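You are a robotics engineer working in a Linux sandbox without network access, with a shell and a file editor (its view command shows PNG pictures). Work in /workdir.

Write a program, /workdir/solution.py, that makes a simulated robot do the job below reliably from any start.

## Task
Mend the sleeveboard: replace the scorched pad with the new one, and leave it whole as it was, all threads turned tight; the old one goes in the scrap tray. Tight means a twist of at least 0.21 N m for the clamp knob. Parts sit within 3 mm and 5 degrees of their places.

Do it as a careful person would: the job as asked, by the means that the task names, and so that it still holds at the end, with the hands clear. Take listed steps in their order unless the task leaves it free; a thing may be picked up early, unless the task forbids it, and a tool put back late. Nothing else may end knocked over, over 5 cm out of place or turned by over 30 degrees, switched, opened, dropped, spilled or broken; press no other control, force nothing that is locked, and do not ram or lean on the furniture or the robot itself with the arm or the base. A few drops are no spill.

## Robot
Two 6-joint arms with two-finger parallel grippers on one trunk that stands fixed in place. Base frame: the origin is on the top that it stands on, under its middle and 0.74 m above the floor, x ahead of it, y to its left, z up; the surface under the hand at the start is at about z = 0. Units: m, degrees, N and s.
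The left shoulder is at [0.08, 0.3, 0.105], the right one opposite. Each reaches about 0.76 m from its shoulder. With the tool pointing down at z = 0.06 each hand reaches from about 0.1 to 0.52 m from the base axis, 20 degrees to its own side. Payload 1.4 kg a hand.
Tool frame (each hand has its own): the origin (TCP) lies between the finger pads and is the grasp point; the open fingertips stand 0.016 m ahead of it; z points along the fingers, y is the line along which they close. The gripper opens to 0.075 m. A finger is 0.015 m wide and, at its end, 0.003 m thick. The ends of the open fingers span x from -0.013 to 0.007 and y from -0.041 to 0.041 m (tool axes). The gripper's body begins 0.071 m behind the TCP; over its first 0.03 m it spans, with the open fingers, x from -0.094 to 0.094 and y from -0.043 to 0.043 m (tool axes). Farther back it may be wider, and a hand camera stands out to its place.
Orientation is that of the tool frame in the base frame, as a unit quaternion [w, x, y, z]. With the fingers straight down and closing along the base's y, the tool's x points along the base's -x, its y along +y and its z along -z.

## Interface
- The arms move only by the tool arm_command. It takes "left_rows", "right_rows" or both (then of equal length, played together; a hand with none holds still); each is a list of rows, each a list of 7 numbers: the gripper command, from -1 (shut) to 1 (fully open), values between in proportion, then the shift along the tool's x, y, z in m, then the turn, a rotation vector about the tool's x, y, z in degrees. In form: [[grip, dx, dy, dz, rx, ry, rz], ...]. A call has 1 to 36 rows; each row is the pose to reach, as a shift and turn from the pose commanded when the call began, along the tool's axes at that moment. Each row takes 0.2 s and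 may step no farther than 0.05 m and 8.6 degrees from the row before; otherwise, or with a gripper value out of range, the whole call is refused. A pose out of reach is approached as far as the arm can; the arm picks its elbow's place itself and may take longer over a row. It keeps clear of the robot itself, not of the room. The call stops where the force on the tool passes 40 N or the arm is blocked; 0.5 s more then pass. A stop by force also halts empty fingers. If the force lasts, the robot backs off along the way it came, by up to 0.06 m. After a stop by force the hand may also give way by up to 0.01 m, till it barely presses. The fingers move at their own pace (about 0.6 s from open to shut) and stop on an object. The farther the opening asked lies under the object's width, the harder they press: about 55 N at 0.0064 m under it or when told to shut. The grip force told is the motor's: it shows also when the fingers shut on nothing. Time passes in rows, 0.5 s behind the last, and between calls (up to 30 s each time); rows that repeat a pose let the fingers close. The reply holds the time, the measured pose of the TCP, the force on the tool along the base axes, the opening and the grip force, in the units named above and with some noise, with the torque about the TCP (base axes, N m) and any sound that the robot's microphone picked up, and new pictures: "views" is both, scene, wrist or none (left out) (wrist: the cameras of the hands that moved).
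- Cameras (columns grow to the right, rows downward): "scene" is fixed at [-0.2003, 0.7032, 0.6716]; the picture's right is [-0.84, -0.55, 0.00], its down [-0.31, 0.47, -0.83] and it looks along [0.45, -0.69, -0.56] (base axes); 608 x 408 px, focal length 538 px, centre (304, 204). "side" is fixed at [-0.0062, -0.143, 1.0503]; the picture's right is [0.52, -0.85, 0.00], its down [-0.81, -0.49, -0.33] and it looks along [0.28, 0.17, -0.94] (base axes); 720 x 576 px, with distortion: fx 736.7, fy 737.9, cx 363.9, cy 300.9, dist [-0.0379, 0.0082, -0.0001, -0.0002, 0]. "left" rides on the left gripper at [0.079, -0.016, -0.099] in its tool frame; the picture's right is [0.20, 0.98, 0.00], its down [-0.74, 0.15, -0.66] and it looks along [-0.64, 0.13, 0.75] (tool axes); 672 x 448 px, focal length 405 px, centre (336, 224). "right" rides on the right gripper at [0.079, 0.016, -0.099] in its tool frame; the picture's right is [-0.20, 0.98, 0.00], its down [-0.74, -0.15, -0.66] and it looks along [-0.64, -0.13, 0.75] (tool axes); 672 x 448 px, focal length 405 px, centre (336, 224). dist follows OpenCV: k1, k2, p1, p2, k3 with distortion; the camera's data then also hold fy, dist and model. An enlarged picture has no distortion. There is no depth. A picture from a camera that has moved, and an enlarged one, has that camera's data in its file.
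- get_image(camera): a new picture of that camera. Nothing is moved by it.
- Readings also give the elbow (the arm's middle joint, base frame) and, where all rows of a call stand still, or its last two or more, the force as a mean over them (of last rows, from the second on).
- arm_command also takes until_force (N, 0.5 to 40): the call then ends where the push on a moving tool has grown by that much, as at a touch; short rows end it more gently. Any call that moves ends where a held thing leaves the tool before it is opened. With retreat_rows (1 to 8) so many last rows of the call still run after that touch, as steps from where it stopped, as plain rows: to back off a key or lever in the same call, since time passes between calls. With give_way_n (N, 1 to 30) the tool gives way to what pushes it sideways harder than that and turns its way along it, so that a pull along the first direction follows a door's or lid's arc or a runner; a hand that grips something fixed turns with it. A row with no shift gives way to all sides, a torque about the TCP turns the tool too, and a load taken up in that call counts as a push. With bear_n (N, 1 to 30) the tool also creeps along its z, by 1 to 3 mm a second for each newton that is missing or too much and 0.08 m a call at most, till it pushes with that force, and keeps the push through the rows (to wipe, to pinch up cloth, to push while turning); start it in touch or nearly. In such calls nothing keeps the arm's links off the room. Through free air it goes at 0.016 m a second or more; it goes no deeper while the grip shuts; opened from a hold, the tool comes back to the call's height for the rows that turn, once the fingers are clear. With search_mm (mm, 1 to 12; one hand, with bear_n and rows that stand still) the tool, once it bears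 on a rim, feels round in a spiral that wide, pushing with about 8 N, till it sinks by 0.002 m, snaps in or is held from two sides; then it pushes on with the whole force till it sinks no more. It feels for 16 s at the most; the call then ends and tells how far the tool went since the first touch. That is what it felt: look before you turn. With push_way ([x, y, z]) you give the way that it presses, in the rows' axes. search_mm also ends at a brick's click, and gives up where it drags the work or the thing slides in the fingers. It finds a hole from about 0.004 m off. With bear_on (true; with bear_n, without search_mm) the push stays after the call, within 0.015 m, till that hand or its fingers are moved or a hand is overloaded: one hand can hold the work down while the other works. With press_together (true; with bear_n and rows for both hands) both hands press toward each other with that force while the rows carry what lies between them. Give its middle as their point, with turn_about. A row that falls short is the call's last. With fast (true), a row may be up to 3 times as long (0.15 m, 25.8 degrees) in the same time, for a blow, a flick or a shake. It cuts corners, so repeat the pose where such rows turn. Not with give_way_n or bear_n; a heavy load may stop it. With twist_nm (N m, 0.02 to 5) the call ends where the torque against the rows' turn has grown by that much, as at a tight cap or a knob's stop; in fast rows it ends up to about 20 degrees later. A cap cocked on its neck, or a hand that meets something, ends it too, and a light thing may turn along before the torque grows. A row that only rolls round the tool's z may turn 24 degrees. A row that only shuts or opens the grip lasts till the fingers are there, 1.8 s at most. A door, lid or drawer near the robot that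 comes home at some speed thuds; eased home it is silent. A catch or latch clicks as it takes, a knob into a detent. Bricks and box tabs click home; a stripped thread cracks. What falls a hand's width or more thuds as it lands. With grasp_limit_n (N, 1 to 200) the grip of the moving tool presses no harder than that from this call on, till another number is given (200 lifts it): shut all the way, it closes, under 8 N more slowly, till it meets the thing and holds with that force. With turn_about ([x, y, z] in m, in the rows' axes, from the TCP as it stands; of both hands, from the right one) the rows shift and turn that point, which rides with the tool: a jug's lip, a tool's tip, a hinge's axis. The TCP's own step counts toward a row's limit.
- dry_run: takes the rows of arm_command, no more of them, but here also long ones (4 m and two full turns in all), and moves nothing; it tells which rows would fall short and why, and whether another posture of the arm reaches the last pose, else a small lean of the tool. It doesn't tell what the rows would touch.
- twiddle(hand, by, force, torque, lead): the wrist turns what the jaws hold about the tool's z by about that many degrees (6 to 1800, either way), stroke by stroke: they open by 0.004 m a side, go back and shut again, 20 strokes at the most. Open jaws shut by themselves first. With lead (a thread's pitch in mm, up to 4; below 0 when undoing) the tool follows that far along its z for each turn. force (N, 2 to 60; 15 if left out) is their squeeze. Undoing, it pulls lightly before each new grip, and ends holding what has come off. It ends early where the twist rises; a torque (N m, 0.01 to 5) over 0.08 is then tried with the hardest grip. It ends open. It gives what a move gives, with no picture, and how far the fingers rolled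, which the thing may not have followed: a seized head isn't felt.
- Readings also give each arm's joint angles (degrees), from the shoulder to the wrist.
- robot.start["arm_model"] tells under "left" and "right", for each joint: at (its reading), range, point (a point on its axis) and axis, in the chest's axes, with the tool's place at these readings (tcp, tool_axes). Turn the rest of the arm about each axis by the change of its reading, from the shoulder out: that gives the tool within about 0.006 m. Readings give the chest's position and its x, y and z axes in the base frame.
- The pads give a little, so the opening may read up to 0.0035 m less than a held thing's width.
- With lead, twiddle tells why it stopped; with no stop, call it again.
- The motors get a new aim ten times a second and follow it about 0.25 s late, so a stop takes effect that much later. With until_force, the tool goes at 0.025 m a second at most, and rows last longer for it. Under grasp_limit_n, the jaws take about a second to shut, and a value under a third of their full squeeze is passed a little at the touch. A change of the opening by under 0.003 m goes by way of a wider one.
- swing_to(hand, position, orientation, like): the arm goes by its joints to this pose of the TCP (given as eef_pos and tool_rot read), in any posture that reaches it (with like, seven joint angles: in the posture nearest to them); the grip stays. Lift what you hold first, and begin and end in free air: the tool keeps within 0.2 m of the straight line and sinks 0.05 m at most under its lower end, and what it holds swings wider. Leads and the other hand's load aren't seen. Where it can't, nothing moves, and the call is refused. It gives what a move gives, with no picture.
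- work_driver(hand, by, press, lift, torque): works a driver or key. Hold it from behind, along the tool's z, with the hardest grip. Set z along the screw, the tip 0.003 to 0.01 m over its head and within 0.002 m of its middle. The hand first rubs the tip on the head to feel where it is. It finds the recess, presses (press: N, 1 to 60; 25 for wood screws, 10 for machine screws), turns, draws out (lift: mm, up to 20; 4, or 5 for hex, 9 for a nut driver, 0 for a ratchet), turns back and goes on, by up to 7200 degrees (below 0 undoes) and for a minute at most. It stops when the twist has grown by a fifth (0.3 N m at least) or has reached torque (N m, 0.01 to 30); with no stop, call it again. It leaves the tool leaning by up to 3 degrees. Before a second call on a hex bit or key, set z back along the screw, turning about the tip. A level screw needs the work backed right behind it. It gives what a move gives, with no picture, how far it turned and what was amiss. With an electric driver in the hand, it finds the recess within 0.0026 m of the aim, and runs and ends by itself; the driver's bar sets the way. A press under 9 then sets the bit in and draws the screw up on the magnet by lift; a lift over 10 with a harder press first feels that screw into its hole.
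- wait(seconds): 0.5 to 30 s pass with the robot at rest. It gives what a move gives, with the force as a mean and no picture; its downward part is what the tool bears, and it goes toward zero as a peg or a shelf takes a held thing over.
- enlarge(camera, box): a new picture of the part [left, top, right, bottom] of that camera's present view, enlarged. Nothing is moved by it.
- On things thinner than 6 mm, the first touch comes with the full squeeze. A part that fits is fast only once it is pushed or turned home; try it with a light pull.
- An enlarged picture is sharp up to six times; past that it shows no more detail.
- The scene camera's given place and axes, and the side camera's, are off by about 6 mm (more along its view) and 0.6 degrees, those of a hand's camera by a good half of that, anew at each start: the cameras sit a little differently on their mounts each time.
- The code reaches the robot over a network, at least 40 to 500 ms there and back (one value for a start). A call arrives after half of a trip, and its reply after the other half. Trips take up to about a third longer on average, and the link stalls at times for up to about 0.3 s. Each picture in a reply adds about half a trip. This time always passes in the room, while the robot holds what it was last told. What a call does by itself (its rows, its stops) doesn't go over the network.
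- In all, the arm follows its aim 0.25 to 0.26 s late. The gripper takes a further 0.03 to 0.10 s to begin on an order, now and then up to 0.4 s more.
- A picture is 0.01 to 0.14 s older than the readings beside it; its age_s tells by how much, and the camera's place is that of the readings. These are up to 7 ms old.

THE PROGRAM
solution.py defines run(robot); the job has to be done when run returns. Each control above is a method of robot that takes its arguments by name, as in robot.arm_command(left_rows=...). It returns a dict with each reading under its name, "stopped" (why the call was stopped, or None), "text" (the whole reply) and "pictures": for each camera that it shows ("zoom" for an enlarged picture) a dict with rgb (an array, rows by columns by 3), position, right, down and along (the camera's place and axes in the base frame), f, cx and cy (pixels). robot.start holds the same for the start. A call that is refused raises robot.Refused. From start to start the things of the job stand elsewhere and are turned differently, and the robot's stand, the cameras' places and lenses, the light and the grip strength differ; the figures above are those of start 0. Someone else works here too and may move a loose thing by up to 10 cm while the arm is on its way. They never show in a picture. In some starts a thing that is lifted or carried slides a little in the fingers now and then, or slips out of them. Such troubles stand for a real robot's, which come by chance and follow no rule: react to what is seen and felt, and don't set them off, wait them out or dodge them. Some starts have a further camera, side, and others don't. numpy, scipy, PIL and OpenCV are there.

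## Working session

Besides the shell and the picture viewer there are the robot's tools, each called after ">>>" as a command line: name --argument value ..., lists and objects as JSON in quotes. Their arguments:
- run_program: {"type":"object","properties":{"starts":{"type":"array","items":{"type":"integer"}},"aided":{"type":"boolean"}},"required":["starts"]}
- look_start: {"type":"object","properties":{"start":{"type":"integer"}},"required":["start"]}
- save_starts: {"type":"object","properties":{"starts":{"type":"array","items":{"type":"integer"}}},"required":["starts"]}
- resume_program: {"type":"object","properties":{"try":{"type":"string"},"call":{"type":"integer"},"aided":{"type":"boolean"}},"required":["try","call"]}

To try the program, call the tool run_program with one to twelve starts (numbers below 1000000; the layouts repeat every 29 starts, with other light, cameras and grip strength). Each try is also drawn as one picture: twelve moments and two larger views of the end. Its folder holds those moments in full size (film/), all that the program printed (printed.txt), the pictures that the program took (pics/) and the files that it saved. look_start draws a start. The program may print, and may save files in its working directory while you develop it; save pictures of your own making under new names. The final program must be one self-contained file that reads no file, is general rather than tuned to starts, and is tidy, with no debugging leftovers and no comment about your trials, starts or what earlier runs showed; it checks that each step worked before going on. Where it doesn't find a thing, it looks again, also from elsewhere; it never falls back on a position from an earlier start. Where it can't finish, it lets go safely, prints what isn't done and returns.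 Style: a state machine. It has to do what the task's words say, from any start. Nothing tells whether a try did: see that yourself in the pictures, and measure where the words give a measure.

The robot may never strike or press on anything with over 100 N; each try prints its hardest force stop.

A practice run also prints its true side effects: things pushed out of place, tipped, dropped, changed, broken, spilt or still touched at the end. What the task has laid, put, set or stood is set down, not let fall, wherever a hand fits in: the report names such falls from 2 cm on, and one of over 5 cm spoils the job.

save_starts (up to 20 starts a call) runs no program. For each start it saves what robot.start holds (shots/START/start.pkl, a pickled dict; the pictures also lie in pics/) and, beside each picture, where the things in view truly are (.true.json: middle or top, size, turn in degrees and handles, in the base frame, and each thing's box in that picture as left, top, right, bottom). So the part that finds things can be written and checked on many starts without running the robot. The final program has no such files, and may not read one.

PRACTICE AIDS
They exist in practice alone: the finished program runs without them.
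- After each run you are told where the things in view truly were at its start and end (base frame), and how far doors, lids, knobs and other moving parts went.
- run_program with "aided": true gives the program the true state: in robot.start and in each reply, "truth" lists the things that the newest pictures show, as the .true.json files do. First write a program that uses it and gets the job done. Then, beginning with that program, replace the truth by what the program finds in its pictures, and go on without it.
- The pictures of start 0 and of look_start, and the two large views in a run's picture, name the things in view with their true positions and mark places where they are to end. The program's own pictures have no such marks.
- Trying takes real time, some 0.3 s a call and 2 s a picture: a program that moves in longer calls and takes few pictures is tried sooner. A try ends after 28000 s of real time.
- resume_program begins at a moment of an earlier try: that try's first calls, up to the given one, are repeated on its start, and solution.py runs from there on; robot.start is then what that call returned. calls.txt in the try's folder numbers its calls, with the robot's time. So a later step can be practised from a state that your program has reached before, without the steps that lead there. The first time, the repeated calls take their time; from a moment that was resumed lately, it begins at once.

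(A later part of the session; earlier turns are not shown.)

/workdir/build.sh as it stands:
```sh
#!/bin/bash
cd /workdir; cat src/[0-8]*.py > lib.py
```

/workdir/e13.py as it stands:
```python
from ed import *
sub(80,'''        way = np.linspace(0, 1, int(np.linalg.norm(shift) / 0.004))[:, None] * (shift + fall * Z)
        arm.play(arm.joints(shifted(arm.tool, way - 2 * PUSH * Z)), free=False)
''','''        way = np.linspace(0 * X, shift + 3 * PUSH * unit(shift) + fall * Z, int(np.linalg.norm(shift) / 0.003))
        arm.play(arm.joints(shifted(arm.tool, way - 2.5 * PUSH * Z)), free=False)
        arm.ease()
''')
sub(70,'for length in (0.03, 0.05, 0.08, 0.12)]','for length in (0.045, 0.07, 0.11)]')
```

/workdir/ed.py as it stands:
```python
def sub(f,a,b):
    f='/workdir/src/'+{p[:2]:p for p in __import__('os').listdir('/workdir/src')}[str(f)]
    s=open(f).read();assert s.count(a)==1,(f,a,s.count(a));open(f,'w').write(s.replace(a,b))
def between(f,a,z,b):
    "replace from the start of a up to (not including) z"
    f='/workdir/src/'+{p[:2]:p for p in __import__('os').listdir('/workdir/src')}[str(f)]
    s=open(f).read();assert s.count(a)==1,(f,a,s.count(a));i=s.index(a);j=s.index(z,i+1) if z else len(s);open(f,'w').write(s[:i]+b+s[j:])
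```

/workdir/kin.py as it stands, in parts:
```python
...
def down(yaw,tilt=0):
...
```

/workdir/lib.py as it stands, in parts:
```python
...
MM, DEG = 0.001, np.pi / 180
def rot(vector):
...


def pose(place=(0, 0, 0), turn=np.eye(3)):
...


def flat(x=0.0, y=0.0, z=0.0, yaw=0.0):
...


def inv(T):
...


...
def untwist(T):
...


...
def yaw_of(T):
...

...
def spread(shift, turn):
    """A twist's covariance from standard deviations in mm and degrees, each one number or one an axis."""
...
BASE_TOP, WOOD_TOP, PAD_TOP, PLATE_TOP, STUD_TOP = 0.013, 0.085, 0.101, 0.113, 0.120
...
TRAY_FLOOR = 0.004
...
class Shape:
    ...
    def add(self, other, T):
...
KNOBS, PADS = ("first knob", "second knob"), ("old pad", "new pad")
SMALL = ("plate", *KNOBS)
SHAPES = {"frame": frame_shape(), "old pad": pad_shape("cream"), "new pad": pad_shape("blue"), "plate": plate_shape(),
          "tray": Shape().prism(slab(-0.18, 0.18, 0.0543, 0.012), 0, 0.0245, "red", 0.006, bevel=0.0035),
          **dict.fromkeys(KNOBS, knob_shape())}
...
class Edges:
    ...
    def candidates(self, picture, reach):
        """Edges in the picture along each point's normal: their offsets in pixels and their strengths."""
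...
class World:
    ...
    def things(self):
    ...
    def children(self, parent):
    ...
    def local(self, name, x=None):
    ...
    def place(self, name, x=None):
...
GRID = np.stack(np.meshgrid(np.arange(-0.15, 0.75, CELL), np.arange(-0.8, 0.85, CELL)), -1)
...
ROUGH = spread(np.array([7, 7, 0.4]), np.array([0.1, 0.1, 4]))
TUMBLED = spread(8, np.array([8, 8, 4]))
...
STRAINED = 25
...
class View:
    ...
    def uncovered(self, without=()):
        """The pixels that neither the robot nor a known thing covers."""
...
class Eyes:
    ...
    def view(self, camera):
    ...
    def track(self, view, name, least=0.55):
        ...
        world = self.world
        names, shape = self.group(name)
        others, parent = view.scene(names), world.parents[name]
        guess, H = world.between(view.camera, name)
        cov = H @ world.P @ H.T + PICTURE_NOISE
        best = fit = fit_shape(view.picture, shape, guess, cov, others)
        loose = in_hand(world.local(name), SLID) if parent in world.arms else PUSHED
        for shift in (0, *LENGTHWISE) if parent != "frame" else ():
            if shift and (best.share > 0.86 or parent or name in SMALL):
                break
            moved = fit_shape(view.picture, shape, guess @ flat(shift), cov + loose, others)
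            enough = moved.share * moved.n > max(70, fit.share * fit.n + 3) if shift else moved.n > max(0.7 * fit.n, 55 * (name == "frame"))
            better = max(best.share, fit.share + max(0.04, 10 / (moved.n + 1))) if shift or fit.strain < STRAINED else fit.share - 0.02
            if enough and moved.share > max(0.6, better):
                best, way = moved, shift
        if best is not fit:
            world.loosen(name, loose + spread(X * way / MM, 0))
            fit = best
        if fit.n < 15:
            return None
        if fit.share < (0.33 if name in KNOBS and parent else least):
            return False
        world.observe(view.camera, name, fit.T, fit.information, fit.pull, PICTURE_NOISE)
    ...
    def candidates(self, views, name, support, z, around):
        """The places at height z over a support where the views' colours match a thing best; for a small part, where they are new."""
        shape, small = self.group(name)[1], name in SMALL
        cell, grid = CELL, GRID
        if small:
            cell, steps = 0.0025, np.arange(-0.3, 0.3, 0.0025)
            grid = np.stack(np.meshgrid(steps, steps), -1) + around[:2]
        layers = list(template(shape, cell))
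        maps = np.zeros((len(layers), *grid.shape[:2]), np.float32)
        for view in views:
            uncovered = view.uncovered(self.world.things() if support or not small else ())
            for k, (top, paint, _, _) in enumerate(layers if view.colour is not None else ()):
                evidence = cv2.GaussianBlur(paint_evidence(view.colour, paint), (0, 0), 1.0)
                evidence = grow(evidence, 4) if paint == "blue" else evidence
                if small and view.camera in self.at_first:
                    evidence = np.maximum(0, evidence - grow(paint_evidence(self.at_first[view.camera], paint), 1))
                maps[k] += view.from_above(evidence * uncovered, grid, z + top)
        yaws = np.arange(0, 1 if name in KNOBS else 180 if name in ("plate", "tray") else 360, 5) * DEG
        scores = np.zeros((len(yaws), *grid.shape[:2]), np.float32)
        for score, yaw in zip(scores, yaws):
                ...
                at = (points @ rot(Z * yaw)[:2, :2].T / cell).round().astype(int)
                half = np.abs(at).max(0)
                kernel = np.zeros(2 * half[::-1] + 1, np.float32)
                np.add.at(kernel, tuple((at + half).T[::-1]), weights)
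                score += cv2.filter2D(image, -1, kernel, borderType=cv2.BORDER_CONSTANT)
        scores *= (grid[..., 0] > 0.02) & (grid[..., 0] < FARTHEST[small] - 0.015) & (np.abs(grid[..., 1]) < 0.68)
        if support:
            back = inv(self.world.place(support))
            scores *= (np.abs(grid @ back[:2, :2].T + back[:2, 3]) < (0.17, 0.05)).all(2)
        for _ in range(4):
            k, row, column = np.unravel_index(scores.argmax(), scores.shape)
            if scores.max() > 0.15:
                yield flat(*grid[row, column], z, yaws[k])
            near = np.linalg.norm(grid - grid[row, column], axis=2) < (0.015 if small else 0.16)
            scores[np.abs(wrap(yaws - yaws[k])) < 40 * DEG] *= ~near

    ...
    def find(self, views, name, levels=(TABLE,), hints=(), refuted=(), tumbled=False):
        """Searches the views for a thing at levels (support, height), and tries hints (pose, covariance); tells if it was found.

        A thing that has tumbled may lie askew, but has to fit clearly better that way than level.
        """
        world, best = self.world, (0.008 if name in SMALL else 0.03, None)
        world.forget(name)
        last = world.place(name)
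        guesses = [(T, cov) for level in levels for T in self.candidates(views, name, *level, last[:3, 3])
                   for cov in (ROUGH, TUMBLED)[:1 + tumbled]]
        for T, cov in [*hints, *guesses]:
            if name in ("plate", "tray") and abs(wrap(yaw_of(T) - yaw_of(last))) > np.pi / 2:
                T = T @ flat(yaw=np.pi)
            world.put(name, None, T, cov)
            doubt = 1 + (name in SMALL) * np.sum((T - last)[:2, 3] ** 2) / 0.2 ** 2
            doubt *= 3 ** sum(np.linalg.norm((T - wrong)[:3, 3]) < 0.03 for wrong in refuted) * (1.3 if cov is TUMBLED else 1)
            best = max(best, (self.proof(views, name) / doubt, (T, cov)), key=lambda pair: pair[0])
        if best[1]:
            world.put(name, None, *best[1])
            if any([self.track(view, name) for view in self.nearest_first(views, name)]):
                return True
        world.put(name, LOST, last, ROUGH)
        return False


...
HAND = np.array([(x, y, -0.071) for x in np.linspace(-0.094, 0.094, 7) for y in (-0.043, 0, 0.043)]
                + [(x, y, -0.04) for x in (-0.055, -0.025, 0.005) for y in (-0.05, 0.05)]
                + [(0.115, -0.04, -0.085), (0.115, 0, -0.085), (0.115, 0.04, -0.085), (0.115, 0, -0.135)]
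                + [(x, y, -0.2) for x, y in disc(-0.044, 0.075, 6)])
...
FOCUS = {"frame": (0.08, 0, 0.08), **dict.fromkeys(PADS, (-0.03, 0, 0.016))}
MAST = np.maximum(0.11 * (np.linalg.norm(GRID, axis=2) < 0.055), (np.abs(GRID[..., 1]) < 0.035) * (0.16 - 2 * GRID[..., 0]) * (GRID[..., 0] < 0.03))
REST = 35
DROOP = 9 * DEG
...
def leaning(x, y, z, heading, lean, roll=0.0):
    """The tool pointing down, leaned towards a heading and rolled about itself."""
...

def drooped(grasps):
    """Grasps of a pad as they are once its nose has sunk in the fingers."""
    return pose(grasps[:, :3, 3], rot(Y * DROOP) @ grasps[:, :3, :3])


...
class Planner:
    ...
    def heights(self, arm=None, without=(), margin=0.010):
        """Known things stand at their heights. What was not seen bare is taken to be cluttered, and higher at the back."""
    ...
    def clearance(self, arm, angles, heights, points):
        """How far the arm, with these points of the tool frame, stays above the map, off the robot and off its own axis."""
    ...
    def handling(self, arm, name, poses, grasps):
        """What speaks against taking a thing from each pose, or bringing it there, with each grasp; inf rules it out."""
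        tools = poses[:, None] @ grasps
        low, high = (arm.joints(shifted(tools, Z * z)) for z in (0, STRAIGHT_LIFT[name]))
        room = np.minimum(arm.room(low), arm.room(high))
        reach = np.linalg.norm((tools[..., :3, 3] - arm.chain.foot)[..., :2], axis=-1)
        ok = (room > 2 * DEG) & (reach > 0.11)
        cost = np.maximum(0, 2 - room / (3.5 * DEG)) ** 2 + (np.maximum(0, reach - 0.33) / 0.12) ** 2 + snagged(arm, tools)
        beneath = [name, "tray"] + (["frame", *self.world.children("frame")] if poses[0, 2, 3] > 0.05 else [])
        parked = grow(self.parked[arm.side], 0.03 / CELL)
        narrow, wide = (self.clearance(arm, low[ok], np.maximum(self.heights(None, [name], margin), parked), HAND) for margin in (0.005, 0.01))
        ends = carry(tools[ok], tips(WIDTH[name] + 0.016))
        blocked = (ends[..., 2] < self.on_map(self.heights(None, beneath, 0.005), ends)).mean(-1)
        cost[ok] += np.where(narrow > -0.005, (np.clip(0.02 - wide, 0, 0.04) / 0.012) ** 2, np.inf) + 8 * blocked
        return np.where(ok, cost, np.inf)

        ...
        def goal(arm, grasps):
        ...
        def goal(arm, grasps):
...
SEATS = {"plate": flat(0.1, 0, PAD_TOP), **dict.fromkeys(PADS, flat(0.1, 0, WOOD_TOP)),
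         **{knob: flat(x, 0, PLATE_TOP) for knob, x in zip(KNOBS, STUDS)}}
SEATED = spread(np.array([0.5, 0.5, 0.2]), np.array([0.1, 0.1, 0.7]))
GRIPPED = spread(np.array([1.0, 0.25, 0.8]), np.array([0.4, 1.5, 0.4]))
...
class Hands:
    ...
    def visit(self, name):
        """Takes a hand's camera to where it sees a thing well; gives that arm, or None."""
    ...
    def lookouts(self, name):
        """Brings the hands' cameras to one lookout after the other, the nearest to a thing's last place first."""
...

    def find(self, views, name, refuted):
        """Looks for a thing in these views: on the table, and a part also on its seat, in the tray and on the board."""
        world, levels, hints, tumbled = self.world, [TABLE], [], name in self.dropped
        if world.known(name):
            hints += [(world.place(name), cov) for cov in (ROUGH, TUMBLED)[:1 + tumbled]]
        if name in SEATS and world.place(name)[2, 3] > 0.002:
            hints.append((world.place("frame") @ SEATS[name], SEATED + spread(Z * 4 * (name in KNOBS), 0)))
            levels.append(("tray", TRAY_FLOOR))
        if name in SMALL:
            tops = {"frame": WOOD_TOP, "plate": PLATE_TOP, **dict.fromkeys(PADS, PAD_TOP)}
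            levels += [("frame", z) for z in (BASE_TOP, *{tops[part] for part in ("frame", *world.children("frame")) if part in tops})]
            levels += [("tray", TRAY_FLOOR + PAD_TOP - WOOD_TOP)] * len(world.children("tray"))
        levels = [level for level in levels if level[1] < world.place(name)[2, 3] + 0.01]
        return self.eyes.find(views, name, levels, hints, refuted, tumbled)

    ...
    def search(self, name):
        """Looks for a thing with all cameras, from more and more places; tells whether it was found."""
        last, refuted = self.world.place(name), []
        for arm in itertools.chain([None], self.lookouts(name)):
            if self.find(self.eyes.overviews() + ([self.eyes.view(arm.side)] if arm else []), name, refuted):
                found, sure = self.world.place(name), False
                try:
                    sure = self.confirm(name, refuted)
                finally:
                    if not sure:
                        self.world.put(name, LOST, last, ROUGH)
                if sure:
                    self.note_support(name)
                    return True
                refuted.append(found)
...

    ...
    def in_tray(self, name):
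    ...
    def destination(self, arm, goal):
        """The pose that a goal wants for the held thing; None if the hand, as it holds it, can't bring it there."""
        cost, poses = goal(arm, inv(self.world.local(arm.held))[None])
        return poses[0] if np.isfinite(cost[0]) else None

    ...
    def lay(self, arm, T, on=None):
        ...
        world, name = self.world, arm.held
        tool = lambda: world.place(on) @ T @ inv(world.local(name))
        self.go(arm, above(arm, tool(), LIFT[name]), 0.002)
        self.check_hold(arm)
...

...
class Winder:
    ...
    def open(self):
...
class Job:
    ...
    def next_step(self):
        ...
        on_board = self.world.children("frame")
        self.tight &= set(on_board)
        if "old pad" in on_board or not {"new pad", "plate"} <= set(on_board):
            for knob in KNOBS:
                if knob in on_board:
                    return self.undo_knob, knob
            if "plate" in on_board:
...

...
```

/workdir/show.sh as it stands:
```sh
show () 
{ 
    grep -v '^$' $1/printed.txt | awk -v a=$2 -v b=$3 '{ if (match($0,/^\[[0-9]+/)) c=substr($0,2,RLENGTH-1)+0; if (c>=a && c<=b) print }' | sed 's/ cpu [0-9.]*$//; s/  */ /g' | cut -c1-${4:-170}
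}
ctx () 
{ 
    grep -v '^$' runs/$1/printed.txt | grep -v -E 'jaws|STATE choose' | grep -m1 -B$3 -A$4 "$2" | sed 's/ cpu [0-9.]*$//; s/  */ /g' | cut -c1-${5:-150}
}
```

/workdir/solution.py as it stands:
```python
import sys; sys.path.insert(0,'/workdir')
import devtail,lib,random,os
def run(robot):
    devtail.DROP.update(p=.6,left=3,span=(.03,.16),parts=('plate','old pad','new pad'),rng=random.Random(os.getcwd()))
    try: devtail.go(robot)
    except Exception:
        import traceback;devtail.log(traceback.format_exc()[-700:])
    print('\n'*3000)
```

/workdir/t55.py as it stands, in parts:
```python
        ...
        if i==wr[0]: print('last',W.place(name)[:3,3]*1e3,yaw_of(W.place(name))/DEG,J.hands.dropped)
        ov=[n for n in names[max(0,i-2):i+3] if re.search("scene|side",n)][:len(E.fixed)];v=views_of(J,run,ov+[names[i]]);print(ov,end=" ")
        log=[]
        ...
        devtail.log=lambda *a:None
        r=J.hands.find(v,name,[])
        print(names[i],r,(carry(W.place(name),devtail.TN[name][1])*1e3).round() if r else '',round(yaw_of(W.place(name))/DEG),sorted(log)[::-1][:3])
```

```bash
cd /workdir; sed -i 's/v=views_of(J,run,ov+\[names\[i\]\])/v=views_of(J,run,[names[i]]+ov)/' t55.py; sed -i 's/\[:5\]$/[1:4]/' t55.py; OMP_NUM_THREADS=1 python3 t55.py 314; ls -la lib.py src/*.py runs/030_start314/solution.py e13.py; grep -n "dropped" lib.py
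```

```text
== 314 old pad (260, 7, 26)
last [216.61 -88.82 152.04] -104.32897002347684 {'old pad', 'plate'}
['410_scene', '411_side'] 413_right False  -104 [(-0.0, [297.0, 192.0, 0.0], -115), (-0.0, [282.0, -117.0, 4.0], 15), (-0.0, [261.0, -117.0, 4.0], -30)]
['416_scene', '417_side'] 419_left True [182.  36.  93.] -116 [(0.048, [176.0, 25.0, 85.0], -115), (-0.0, [276.0, -424.0, 0.0], -90), (-0.0, [270.0, -489.0, 0.0], 80)]
['422_scene', '423_side'] 425_right False  -104 [(-0.0, [289.0, -100.0, 4.0], 40), (0.0, [283.0, 174.0, 0.0], -120), (-0.0, [262.0, 10.0, 0.0], 95)]
-rw-r--r-- 1 agent agent    517 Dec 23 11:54 e13.py
-rw-r--r-- 1 agent agent 107622 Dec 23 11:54 lib.py
-rw-r--r-- 1 agent agent    344 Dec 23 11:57 runs/030_start314/solution.py
-rw-r--r-- 1 agent agent    563 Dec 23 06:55 src/00_head.py
-rw-r--r-- 1 agent agent   8481 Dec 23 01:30 src/10_geom.py
-rw-r--r-- 1 agent agent  10893 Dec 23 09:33 src/20_vision.py
-rw-r--r-- 1 agent agent   3660 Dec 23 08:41 src/30_chain.py
-rw-r--r-- 1 agent agent   4809 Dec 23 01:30 src/40_world.py
-rw-r--r-- 1 agent agent   7577 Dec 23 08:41 src/50_arm.py
-rw-r--r-- 1 agent agent  17854 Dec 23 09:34 src/60_eyes.py
-rw-r--r-- 1 agent agent  20717 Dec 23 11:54 src/70_plan.py
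-rw-r--r-- 1 agent agent  14757 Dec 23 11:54 src/80_hands.py
-rw-r--r-- 1 agent agent   7965 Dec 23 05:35 src/85_knobs.py
-rw-r--r-- 1 agent agent  10346 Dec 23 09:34 src/88_job.py
1460:        self.dropped, self.balks = set(), dict.fromkeys(SEATS, 0)
1529:        world, levels, hints, tumbled = self.world, [TABLE], [], name in self.dropped
1687:        self.dropped.discard(name)
2125:                hands.dropped.add(arm.held)
```

```bash
cd /workdir; cp -r src src_bak_ctx8; cat > e14.py <<'E'
from ed import *
# A: lengthwise
sub(60,'''            if shift and (best.share > 0.86 or parent or name in SMALL):
''','''            if shift and (best.share > (0.7 if parent else 0.86) or parent == "tray" or name in SMALL):
''')
sub(60,'''            enough = moved.share * moved.n > max(70, fit.share * fit.n + 3) if shift else moved.n > max(0.7 * fit.n, 55 * (name == "frame"))
''','''            if shift:
                enough = moved.share * moved.n > max(40 if name in PADS else 70, fit.share * fit.n + 3)
            else:
                enough = moved.n > max(0.7 * fit.n, 55 * (name == "frame"))
''')
# B: search
sub(60,'''            uncovered = view.uncovered(self.world.things() if support or not small else ())
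''','''            uncovered = view.uncovered(SHAPES if support else () if small else SHAPES.keys() - {"frame"})
''')
sub(60,'''< (0.17, 0.05)).all(2)''','''< np.add((0.17, 0.05), 0.08 * (not small))).all(2)''')
sub(60,'''(0.015 if small else 0.16)''','''(0.025 if small else 0.16)''')
sub(60,'''        guesses = [(T, cov) for level in levels for T in self.candidates(views, name, *level, last[:3, 3])
                   for cov in (ROUGH, TUMBLED)[:1 + tumbled]]
        for T, cov in [*hints, *guesses]:
''','''        near = [view for view in views if world.parents[view.camera]]
        places = []
        for some, level in itertools.product([views, near] if 0 < len(near) < len(views) else [views], levels):
            places += [T for T in self.candidates(some, name, *level, last[:3, 3])
                       if all(np.abs(untwist(inv(T) @ other) * (1, 1, 3, 0, 0, 0.06)).max() > 0.008 for other in places)]
        for T, cov in [*hints, *itertools.product(places, (ROUGH, TUMBLED)[:1 + tumbled])]:
''')
sub(80,'''        if name in SEATS and world.place(name)[2, 3] > 0.002:
            hints.append((world.place("frame") @ SEATS[name], SEATED + spread(Z * 4 * (name in KNOBS), 0)))
            levels.append(("tray", TRAY_FLOOR))
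        if name in SMALL:
            tops = {"frame": WOOD_TOP, "plate": PLATE_TOP, **dict.fromkeys(PADS, PAD_TOP)}
            levels += [("frame", z) for z in (BASE_TOP, *{tops[part] for part in ("frame", *world.children("frame")) if part in tops})]
            levels += [("tray", TRAY_FLOOR + PAD_TOP - WOOD_TOP)] * len(world.children("tray"))
        levels = [level for level in levels if level[1] < world.place(name)[2, 3] + 0.01]
        return''','''        last = world.place(name)
        if name in SEATS and last[2, 3] > 0.002:
            hints.append((world.place("frame") @ SEATS[name], SEATED + spread(Z * 4 * (name in KNOBS), 0)))
            tops = [TOPS[part] for part in ("frame", *world.children("frame")) if part in TOPS]
            levels += [("tray", TRAY_FLOOR), *(("frame", z) for z in (BASE_TOP, *tops))]
            levels += [("tray", TRAY_FLOOR + PAD_TOP - WOOD_TOP)] * len(world.children("tray"))
        levels = [level for level in levels if level[1] < last[2, 3] + 0.01]
        if tumbled:
            hints += [(flat(*last[:2, 3], z, yaw_of(last)), TUMBLED) for _, z in levels]
        return''')
sub(80,'''SEATED = spread(''','''TOPS = {"frame": WOOD_TOP, "plate": PLATE_TOP, **dict.fromkeys(PADS, PAD_TOP)}
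SEATED = spread(''')
sub(80,'''    def find(self, views, name, refuted):
''','''    def landings(self, name):
        """Brings a hand's camera to the board and to the tray, where a part may have landed, and sees if they have moved."""
        for other in ("frame", "tray") if name in SEATS else ():
            arm = self.visit(other)
            if arm:
                (self.sight if other == "tray" else self.look)(arm, other)
                yield arm

    def find(self, views, name, refuted):
''')
sub(80,'''itertools.chain([None], self.lookouts(name))''','''itertools.chain([None], self.landings(name), self.lookouts(name))''')
# C
sub(88,'''        self.tight &= set(on_board)
''','''        self.tight &= set(on_board)
        for name in reversed(SMALL):
            if self.world.parents[name] is None and (self.world.place(name)[2, 3] > 0.05 or self.hands.in_tray(name)):
                return self.remove_part, name
''')
# D
sub(70,'''def drooped(grasps):
    """Grasps of a pad as they are once its nose has sunk in the fingers."""
    return pose(grasps[:, :3, 3], rot(Y * DROOP) @ grasps[:, :3, :3])
''','''def drooped(grasps, by=DROOP):
    """Grasps of a pad as they are once its nose has sunk in the fingers."""
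    return pose(grasps[..., :3, 3], rot(Y * by) @ grasps[..., :3, :3])


def righted(grasp):
    """A grasp without the lean that is too much for the table: a part turns back in the fingers as it is laid down."""
    lean = np.arctan2(grasp[0, 2], -grasp[2, 2])
    return drooped(grasp, lean - np.clip(lean, -28 * DEG, 28 * DEG))
''')
sub(80,'''        cost, poses = goal(arm, inv(self.world.local(arm.held))[None])
''','''        cost, poses = goal(arm, righted(inv(self.world.local(arm.held)))[None])
''')
sub(80,'''        tool = lambda: world.place(on) @ T @ inv(world.local(name))
''','''        tool = lambda: world.place(on) @ T @ righted(inv(world.local(name)))
''')
E
python3 e14.py && ./build.sh && cat > t56.py <<'E'
from t38 import *
for lean in (-40,-20,0,20,40):
  for h in (0,np.pi):
    g=leaning(-.05,0,.005,h,lean*DEG);r=righted(g);print(lean,h,np.arccos(-r[2,2])/DEG,np.sign(r[0,2])==np.sign(g[0,2]))
E
python3 t56.py; sed -i 's/CASES=\[/CASES=[(315,318,"plate",(325,-141,6)),/; s/\[1:4\]$/[:5]/' t55.py; sed -i "s/r=J.hands.find(v,name,\[\])/t=__import__('time').time();r=J.hands.find(v,name,[]);print('%.0fs'%(__import__('time').time()-t),end=' ')/" t55.py; (OMP_NUM_THREADS=1 python3 t55.py 312 314 > o1.txt 2>&1 &); OMP_NUM_THREADS=1 python3 t55.py 318 323 > o2.txt 2>&1; cat o1.txt o2.txt
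```

```text
-40 0 27.999999999999993 True
-40 3.141592653589793 27.999999999999993 True
-20 0 20.00000000000001 True
-20 3.141592653589793 20.00000000000001 True
0 0 0.0 True
0 3.141592653589793 0.0 True
20 0 20.00000000000001 True
20 3.141592653589793 20.00000000000001 True
40 0 27.999999999999993 True
40 3.141592653589793 27.999999999999993 True
== 318 old pad (204, 54, 93)
last [296.82  22.23 153.4 ] -21.13890374587525 {'plate', 'old pad'}
['475_scene', '476_side'] 31s 478_left True [206.  58.  93.] -21 [(0.331, [217.0, 54.0, 85.0], -21), (0.324, [206.0, 70.0, 85.0], -10), (0.311, [206.0, 70.0, 85.0], -10)]
['480_scene', '481_side'] 26s 483_left True [206.  57.  93.] -21 [(0.311, [217.0, 54.0, 85.0], -21), (0.074, [158.0, 77.0, 85.0], -25), (0.072, [178.0, 67.0, 85.0], -25)]
['486_scene', '487_side'] 31s 489_right True [206.  57.  93.] -21 [(0.302, [210.0, 40.0, 85.0], -20), (0.301, [217.0, 54.0, 85.0], -21), (0.294, [210.0, 40.0, 85.0], -20)]
['491_scene', '492_side'] 26s 494_right True [207.  58.  92.] -20 [(0.237, [217.0, 54.0, 85.0], -21), (0.037, [389.0, -546.0, 0.0], 90), (0.034, [217.0, 54.0, 13.0], -21)]
['496_scene', '497_side'] 33s 499_right True [207.  58.  92.] -21 [(0.279, [217.0, 54.0, 85.0], -21), (0.091, [195.0, 55.0, 85.0], 160), (0.087, [195.0, 55.0, 85.0], 160)]
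== 323 old pad None
last [324.81 -26.35   0.  ] -66.29361852957862 {'plate', 'old pad'}
['525_scene', '526_side'] 6s 528_right False  -66 [(0.007, [293.0, -81.0, 0.0], -60), (-0.0, [364.0, -216.0, 0.0], 110), (-0.0, [318.0, -550.0, 0.0], -95)]
['531_scene', '532_side'] 6s 534_left False  -66 [(-0.0, [358.0, -347.0, 0.0], -75), (-0.0, [329.0, -192.0, 0.0], -65), (-0.0, [324.0, -171.0, 0.0], 110)]
['537_scene', '538_side'] 10s 540_right True [260. -77.   8.] 118 [(0.045, [271.0, -58.0, 0.0], 115), (0.044, [271.0, -58.0, 0.0], 115), (0.041, [279.0, -56.0, 0.0], 110)]
['543_scene', '544_side'] 7s 546_left False  -66 [(-0.0, [350.0, -695.0, 0.0], 145), (-0.0, [330.0, -642.0, 0.0], 5), (-0.0, [317.0, -540.0, 0.0], 85)]
['548_scene', '549_side'] 3s 551_left False  -66 [(-0.0, [350.0, -695.0, 0.0], 145), (-0.0, [330.0, -642.0, 0.0], 5), (0.0, [322.0, -545.0, 0.0], 85)]
```

```bash
cd /workdir; sleep 100; cat o1.txt; python3 pv2.py 030_start323 475 6 3 0.7 'left|right'; grep -A12 -i "truly" runs/030_start323/printed.txt | head; . ./show.sh; show runs/030_start323 475 586 150 | grep -E 'track|find old pad True' | head -30
```

```text
== 312 plate (192, -69, 107)
last [187.55 -54.97 208.85] -168.88386964415668 {'plate'}
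['395_scene', '396_side'] 19s 398_left True [188. -58. 107.] -170 [(0.255, [186.0, -56.0, 101.0], -169), (0.255, [186.0, -56.0, 85.0], -169), (0.255, [184.0, -58.0, 101.0], -170)]
['401_scene', '402_side'] 20s 404_right True [188. -58. 107.] -170 [(0.308, [186.0, -56.0, 101.0], -169), (0.308, [181.0, -36.0, 85.0], -170), (0.307, [186.0, -61.0, 101.0], -170)]
['406_scene', '407_side'] 19s 409_right True [188. -57. 108.] -170 [(0.248, [186.0, -56.0, 101.0], -169), (0.245, [186.0, -56.0, 85.0], -169), (0.009, [236.0, -75.0, 85.0], 170)]
['412_scene', '413_side'] 21s 415_left True [187. -55. 112.] -167 [(0.112, [186.0, -56.0, 85.0], -169), (0.035, [186.0, -56.0, 101.0], -169), (0.016, [212.0, 78.0, 101.0], -120)]
['418_scene', '419_side'] 22s 421_right True [188. -58. 107.] -169 [(0.222, [186.0, -56.0, 85.0], -169), (0.222, [186.0, -58.0, 101.0], -170), (0.221, [186.0, -56.0, 101.0], -169)]
== 314 old pad (260, 7, 26)
last [216.61 -88.82 152.04] -104.32897002347684 {'old pad', 'plate'}
['402_scene', '403_side'] 25s 406_right True [259.  -2.  27.] -94 [(0.113, [250.0, 5.0, 0.0], -110), (0.109, [238.0, -6.0, 4.0], -104), (0.023, [65.0, -145.0, 85.0], 55)]
['410_scene', '411_side'] 29s 413_right True [258.  -4.  27.] -93 [(0.323, [266.0, -9.0, 4.0], -90), (0.322, [258.0, -15.0, 0.0], -95), (0.32, [258.0, -15.0, 13.0], -95)]
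['416_scene', '417_side'] 26s 419_left True [260.  -4.  21.] -93 [(0.172, [256.0, -14.0, 13.0], -90), (0.172, [253.0, -40.0, 4.0], -85), (0.171, [268.0, -45.0, 0.0], -95)]
['422_scene', '423_side'] 25s 425_right True [258.  -3.  25.] -93 [(0.268, [268.0, -15.0, 0.0], -95), (0.267, [266.0, -9.0, 4.0], -90), (0.267, [253.0, -10.0, 13.0], -85)]
['427_scene', '428_side'] 25s 430_right True [259.  -3.  25.] -94 [(0.324, [258.0, -15.0, 13.0], -95), (0.323, [263.0, -15.0, 0.0], -95), (0.322, [266.0, -9.0, 4.0], -90)]
['528_right', '534_left', '540_right', '546_left', '551_left', '557_right']
[517 1276s] track right old pad False 0.25/22~28 0.25/22~17 0.34/71~19 moved 0.0mm 0.0deg err -26.7 -42.6 -25.0 yaw 175.0 tilt 0.0/90 1.2s
[517 1276s] track side old pad True 0.69/124~29 0.36/94~14 0.70/124~24 moved 34.8mm 8.2deg err -10.1 -3.1 -25.0 yaw -176.8 tilt 0.0/90 1.4s
[517 1276s] find old pad True err -10.1 -3.1 -25.0 yaw -176.8 tilt 0.0/90
```

View /workdir/view/a.jpg

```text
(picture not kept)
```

```bash
cd /workdir; ./build.sh; python3 -c "import lib; print('ok')"; grep -c landings lib.py; grep -h askew runs/030_*/printed.txt | cut -c1-90; echo; grep -h -E 'track (left|right) (new pad|old pad) True' runs/030_*/printed.txt | awk '{print $8}' | cut -d/ -f1 | sort -n | awk '{a[NR]=$1} END{print NR, a[int(NR*.02)], a[int(NR*.1)], a[int(NR*.5)]}'; for s in 316 317 319 321 322; do echo == $s; grep -E 'Trouble|DROPPED' runs/030_start$s/printed.txt | cut -c1-110; done
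```

```text
ok
2
[711 1559s]   askew new pad False [ 0.2  0.9 -0. ] cpu 0.0
[617 1363s]   askew new pad False [-0.  -0.4  0.1] cpu 0.0
[669 1451s]   askew plate False [-0.5  0.5  0.1] cpu 0.0
[814 1725s]   askew new pad False [0.4 0.1 0.1] cpu 0.0
[982 1996s]   askew plate False [0.5 0.4 0.1] cpu 0.0
[462 974s]   askew new pad False [ 0.5 -0.1  0.1] cpu 0.0
[604 1262s]   askew plate False [0.5 0.3 0.1] cpu 0.0
[487 1128s]   askew new pad False [-0.1  0.2 -0.1] cpu 0.0
[639 1406s]   askew plate False [-0.  -0.1 -0. ] cpu 0.0
[520 1103s]   askew new pad False [-0.   0.5  0. ] cpu 0.0
[567 1179s]   askew plate False [ 0.2 -0.2  0.1] cpu 0.0

230 0.56 0.73 0.97
== 316
[354 876s] DROPPED old pad from [ 326. -173.  184.] -> [([353.0, -81.0, 21.0], 157)]
Trouble: the right hand stopped: the held thing left the tool.
Trouble: the right hand is held up beside the old pad.
Trouble: the old pad had to be drawn clear.
[504 1170s] DROPPED new pad from [368. 219. 129.] -> [([282.0, 197.0, 8.0], 0)]
Trouble: the left hand stopped: the held thing left the tool.
[546 1237s] DROPPED new pad from [391. 187.  91.] -> [([298.0, 176.0, 8.0], 0)]
Trouble: the left hand stopped: the held thing left the tool.
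== 317
[374 871s] DROPPED old pad from [ 202. -193.  165.] -> [([258.0, -96.0, 14.0], 166)]
Trouble: the right hand stopped: the held thing left the tool.
[414 945s] DROPPED old pad from [ 270. -203.   63.] -> [([268.0, -92.0, 20.0], 152)]
Trouble: the right hand stopped: the held thing left the tool.
Trouble: the old pad had to be drawn clear.
Trouble: the tray is not seen where it was.
[633 1418s] DROPPED new pad from [129.  18. 105.] -> [([176.0, 112.0, 15.0], 16)]
Trouble: the right hand stopped: the held thing left the tool.
Trouble: the plate is not seen where it was.
Trouble: the fingers did not close on the plate.
Trouble: the right hand is held up beside the plate.
Trouble: the plate had to be drawn clear.
Trouble: the first knob is not seen where it was.
== 319
[344 772s] DROPPED old pad from [ 269. -102.  162.] -> [([276.0, -4.0, 28.0], 175)]
Trouble: the right hand stopped: the held thing left the tool.
[489 1017s] DROPPED plate from [ 264. -211.   85.] -> [([258.0, -194.0, 16.0], 12)]
Trouble: the right hand stopped: the held thing left the tool.
Trouble: the plate had to be drawn clear.
Trouble: the second knob is not seen where it was.
== 321
[353 864s] DROPPED old pad from [165. -84. 164.] -> [([247.0, 9.0, 16.0], 170)]
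Trouble: the right hand stopped: the held thing left the tool.
[515 1175s] DROPPED plate from [ 334. -244.   40.] -> [([342.0, -246.0, 6.0], 0)]
Trouble: the right hand stopped: the held thing left the tool.
[556 1240s] DROPPED plate from [ 267. -173.   77.] -> [([273.0, -165.0, 6.0], 0)]
Trouble: the right hand stopped: the held thing left the tool.
== 322
[304 737s] DROPPED plate from [167. -32. 159.] -> [([215.0, -59.0, 12.0], 170)]
Trouble: the left hand stopped: the held thing left the tool.
[410 936s] DROPPED new pad from [371. 119.  81.] -> [([388.0, 222.0, 8.0], 0)]
Trouble: the left hand stopped: the held thing left the tool.
[453 1002s] DROPPED new pad from [370. 111.  56.] -> [([392.0, 214.0, 8.0], 0)]
Trouble: the left hand stopped: the held thing left the tool.
```

```bash
cd /workdir; python3 - <<'E'
import ast,re,collections
src=open('lib.py').read();t=ast.parse(src)
defs=[n.name for n in ast.walk(t) if isinstance(n,(ast.FunctionDef,ast.ClassDef))]
for n in t.body:
    if isinstance(n,ast.Assign):
        for x in n.targets: defs+=[y.id for y in ast.walk(x) if isinstance(y,ast.Name)]
words=collections.Counter(re.findall(r'\w+',src))
print('unused',[d for d in defs if words[d]<2])
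attrs=set(re.findall(r'self\.(\w+)',src));print('attrs once',[a for a in attrs if words[a]<2])
for f in ast.walk(t):
    if isinstance(f,ast.FunctionDef):
        st={n.id for n in ast.walk(f) if isinstance(n,ast.Name) and isinstance(n.ctx,ast.Store)}|{a.arg for a in f.args.args}
        ld={n.id for n in ast.walk(f) if isinstance(n,ast.Name) and isinstance(n.ctx,ast.Load)}
        u=st-ld-{'_','self'}
        if u: print(f.name,u)
print('long',[(i+1,len(l)) for i,l in enumerate(src.split('\n')) if len(l)>132])
print([l for l in src.split('\n') if '#' in l])
print(len(src.split('\n')))
E
sed -n 1,88p src/10_geom.py; cat src/30_chain.py
```

```text
unused []
attrs once []
candidates {'score'}
long [(1001, 135), (1015, 134), (1116, 148), (1353, 143)]
['# ---------------------------------------------------------------- poses (4 x 4 matrices, or stacks of them)', '# ---------------------------------------------------------------- the shapes of the things', '# Each paint as log brightness, log red / green and log blue / green, compared with the table.', '# ---------------------------------------------------------------- fitting shapes to pictures', '# ---------------------------------------------------------------- kinematics', '# ---------------------------------------------------------------- what is known', '# ---------------------------------------------------------------- moving an arm', '# ---------------------------------------------------------------- looking', '# ---------------------------------------------------------------- planning', '# ---------------------------------------------------------------- handling things', '# ---------------------------------------------------------------- turning a knob', '# ----------------------------------------------------------------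 the job']
2183

# ---------------------------------------------------------------- poses (4 x 4 matrices, or stacks of them)

X, Y, Z = np.eye(3)
MM, DEG = 0.001, np.pi / 180


def rot(vector):
    vector = np.asarray(vector, float)
    return Rotation.from_rotvec(vector.reshape(-1, 3)).as_matrix().reshape(*vector.shape, 3)


def pose(place=(0, 0, 0), turn=np.eye(3)):
    T = np.zeros(np.broadcast_shapes(np.shape(place)[:-1], np.shape(turn)[:-2]) + (4, 4))
    T[..., :3, :3], T[..., :3, 3], T[..., 3, 3] = turn, place, 1
    return T


def flat(x=0.0, y=0.0, z=0.0, yaw=0.0):
    return pose(np.stack(np.broadcast_arrays(x, y, z), -1), rot(np.multiply.outer(yaw, Z)))


def inv(T):
    back = np.swapaxes(T[..., :3, :3], -1, -2)
    return pose(-(back @ T[..., :3, 3:])[..., 0], back)


def twist(v):
    """The pose for a shift and a rotation vector."""
    return pose(v[..., :3], rot(v[..., 3:]))


def untwist(T):
    return np.concatenate([T[..., :3, 3], Rotation.from_matrix(T[..., :3, :3]).as_rotvec()], -1)


def adjoint(T):
    """Takes small twists from the frame T to the frame in which T is given."""
    A = np.kron(np.eye(2), T[:3, :3])
    A[:3, 3:] = np.cross(T[:3, 3], T[:3, :3].T).T
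    return A


def carry(T, points):
    moved = np.asarray(points) @ np.swapaxes(T[..., :3, :3], -1, -2)
    return moved + (T[..., None, :3, 3] if T.ndim > 2 else T[:3, 3])


def shifted(T, by):
    return pose(T[..., :3, 3] + by, T[..., :3, :3])


def yaw_of(T):
    return np.arctan2(T[..., 1, 0], T[..., 0, 0])


def wrap(angle):
    return (angle + np.pi) % (2 * np.pi) - np.pi


def unit(v):
    return v / (np.linalg.norm(v, axis=-1, keepdims=True) + 1e-12)


def spread(shift, turn):
    """A twist's covariance from standard deviations in mm and degrees, each one number or one an axis."""
    return np.diag(np.r_[np.ones(3) * shift * MM, np.ones(3) * turn * DEG] ** 2)


# ---------------------------------------------------------------- the shapes of the things

STUDS = (0.07, 0.13)
BASE_TOP, WOOD_TOP, PAD_TOP, PLATE_TOP, STUD_TOP = 0.013, 0.085, 0.101, 0.113, 0.120
HOLE = 0.03
PITCH = 0.00125
TRAY_FLOOR = 0.004

# Each paint as log brightness, log red / green and log blue / green, compared with the table.
PAINTS = {"table": (0, 0, 0), "green": (-0.7, -0.1, -0.05), "wood": (-0.1, 0.25, -0.38), "cream": (0.05, 0.1, -0.3),
          "blue": (-0.15, -0.3, 0.2), "red": (-0.45, 0.85, 0.0), "black": (-1.0, 0, 0), "metal": (0, 0, 0)}
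PAINT_NAMES = list(PAINTS)
OUTLINE, CREASE, MARK = range(3)


def arc(x, y, a, b, start, end, n):
    t = np.linspace(start, end, n) * DEG
    return np.c_[x + a * np.cos(t), y + b * np.sin(t)]



# ---------------------------------------------------------------- kinematics

ELBOW_RESERVE = 30 * DEG
LEVEL_JOINTS = slice(1, 4)


class Chain:
    """An arm's joints: one about the vertical, three about parallel level axes, and two that cross in the wrist.

    Places in the plane of the arm are complex numbers: outward + 1j * upward. The elbow is kept bent, since a
    stretched arm follows its aim badly.
    """

    def __init__(self, model, chest):
        joints = [k for k, (low, high) in enumerate(model["range"]) if high > low]
        self.at, self.limits = np.array(model["at"])[joints] * DEG, np.array(model["range"])[joints].T * DEG
        self.limits[0, 2] += ELBOW_RESERVE
        points, axes = np.array(model["point"])[joints] + chest, unit(np.array(model["axis"])[joints])
        self.foot, self.level = points[0] * (1, 1, 0), unit(axes[1] * (1, 1, 0))
        self.out = np.cross(self.level, Z)
        self.signs = np.sign(np.r_[axes[0] @ Z, axes[1:4] @ self.level, 1, 1])
        self.nod = unit(axes[4] - self.level * (axes[4] @ self.level))
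        self.roll = unit(axes[5] - self.nod * (axes[5] @ self.nod))
        wrist = points[5] + self.roll * ((points[4] - points[5]) @ self.roll)
        self.links = np.diff(np.r_[0, (np.vstack([points[1:4], wrist]) - self.foot) @ (self.out + 1j * Z)])
        self.turn = Rotation.from_matrix(np.array(model["tool_axes"]).T).as_matrix()
        self.wrist = self.turn.T @ (wrist - model["tcp"] - chest)

    def bones(self, q):
        """The places of shoulder, elbow, forearm's end and wrist."""
        d = (q - self.at) * self.signs
        pitch = np.cumsum(d[..., :4], -1) - d[..., :1]
        places = np.cumsum(self.links * np.exp(-1j * pitch), -1)[..., None]
        return self.foot + places.real * (rot(d[..., :1] * Z) @ self.out)[..., None, :] + places.imag * Z

    def tool(self, q):
        d = (q - self.at) * self.signs
        turn = rot(d[..., :1] * Z) @ rot(d[..., 1:4].sum(-1, keepdims=True) * self.level)
        turn = turn @ rot(d[..., 4:5] * self.nod) @ rot(d[..., 5:] * self.roll) @ self.turn
        return pose(self.bones(q)[..., 3, :] - turn @ self.wrist, turn)

    def joints(self, T):
        """The joint angles for a tool pose; where it is too far, the elbow is straight and thus out of its range."""
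        turn = T[..., :3, :3] @ self.turn.T
        wrist = T[..., :3, 3] + T[..., :3, :3] @ self.wrist - self.foot
        swing = np.angle(wrist @ (self.out + 1j * self.level))
        turn = rot(-swing[..., None] * Z) @ turn
        plane, hand = self.out + 1j * Z, np.sign(self.nod @ np.cross(self.level, self.roll))
        pitch = -np.angle(hand * np.cross(self.level, turn @ self.roll) @ plane / (self.nod @ plane))
        base, upper, fore, last = self.links
        span = np.hypot(wrist[..., 0], wrist[..., 1]) + 1j * wrist[..., 2] - last * np.exp(-1j * pitch) - base
        bend = -np.arccos(np.clip((abs(span) ** 2 - abs(upper) ** 2 - abs(fore) ** 2) / (2 * abs(upper * fore)), -1, 1))
        shoulder = -np.angle(span / (abs(upper) + abs(fore) * np.exp(1j * bend)) / upper)
        elbow = np.angle(fore / upper) - bend
        turn = rot(-pitch[..., None] * self.level) @ turn
        nod = np.angle(turn @ self.roll @ (self.roll + 1j * np.cross(self.nod, self.roll)))
        roll = -np.angle(self.nod @ turn @ (self.nod + 1j * np.cross(self.roll, self.nod)))
        return self.at + self.signs * np.stack([swing, shoulder, elbow, pitch - shoulder - elbow, nod, roll], -1)

    def room(self, q):
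        """How far each joint stays from the ends of its range."""
        return np.minimum(q - self.limits[0], self.limits[1] - q)
```

```bash
cd /workdir; cat > e15.py <<'E'
from ed import *
sub(60,'''            better = max(best.share, fit.share + max(0.04, 10 / (moved.n + 1))) if shift or fit.strain < STRAINED else fit.share - 0.02
            if enough and moved.share > max(0.6, better):
''','''            better = max(best.share, fit.share + max(0.04, 10 / (moved.n + 1)))
            if enough and moved.share > max(0.6, better if shift or fit.strain < STRAINED else fit.share - 0.02):
''')
sub(60,'''        """The places at height z over a support where the views' colours match a thing best; for a small part, where they are new."""''',
'''        """The places at height z over a support where the colours match a thing best; for a small part, where they are new."""''')
sub(70,'''MAST = np.maximum(0.11 * (np.linalg.norm(GRID, axis=2) < 0.055), (np.abs''','''MAST = np.maximum(0.11 * (np.linalg.norm(GRID, axis=2) < 0.055),
                  (np.abs''')
sub(70,'''        narrow, wide = (self.clearance(arm, low[ok], np.maximum(self.heights(None, [name], margin), parked), HAND) for margin in (0.005, 0.01))
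''','''        narrow, wide = (self.clearance(arm, low[ok], np.maximum(self.heights(None, [name], margin), parked), HAND)
                        for margin in (0.005, 0.01))
''')
E
python3 e15.py && ./build.sh && python3 -c "import lib" && cp lib.py solution.py && cp lib.py lib_v2.py && awk 'length>132' solution.py | wc -l
```

```text
0
```

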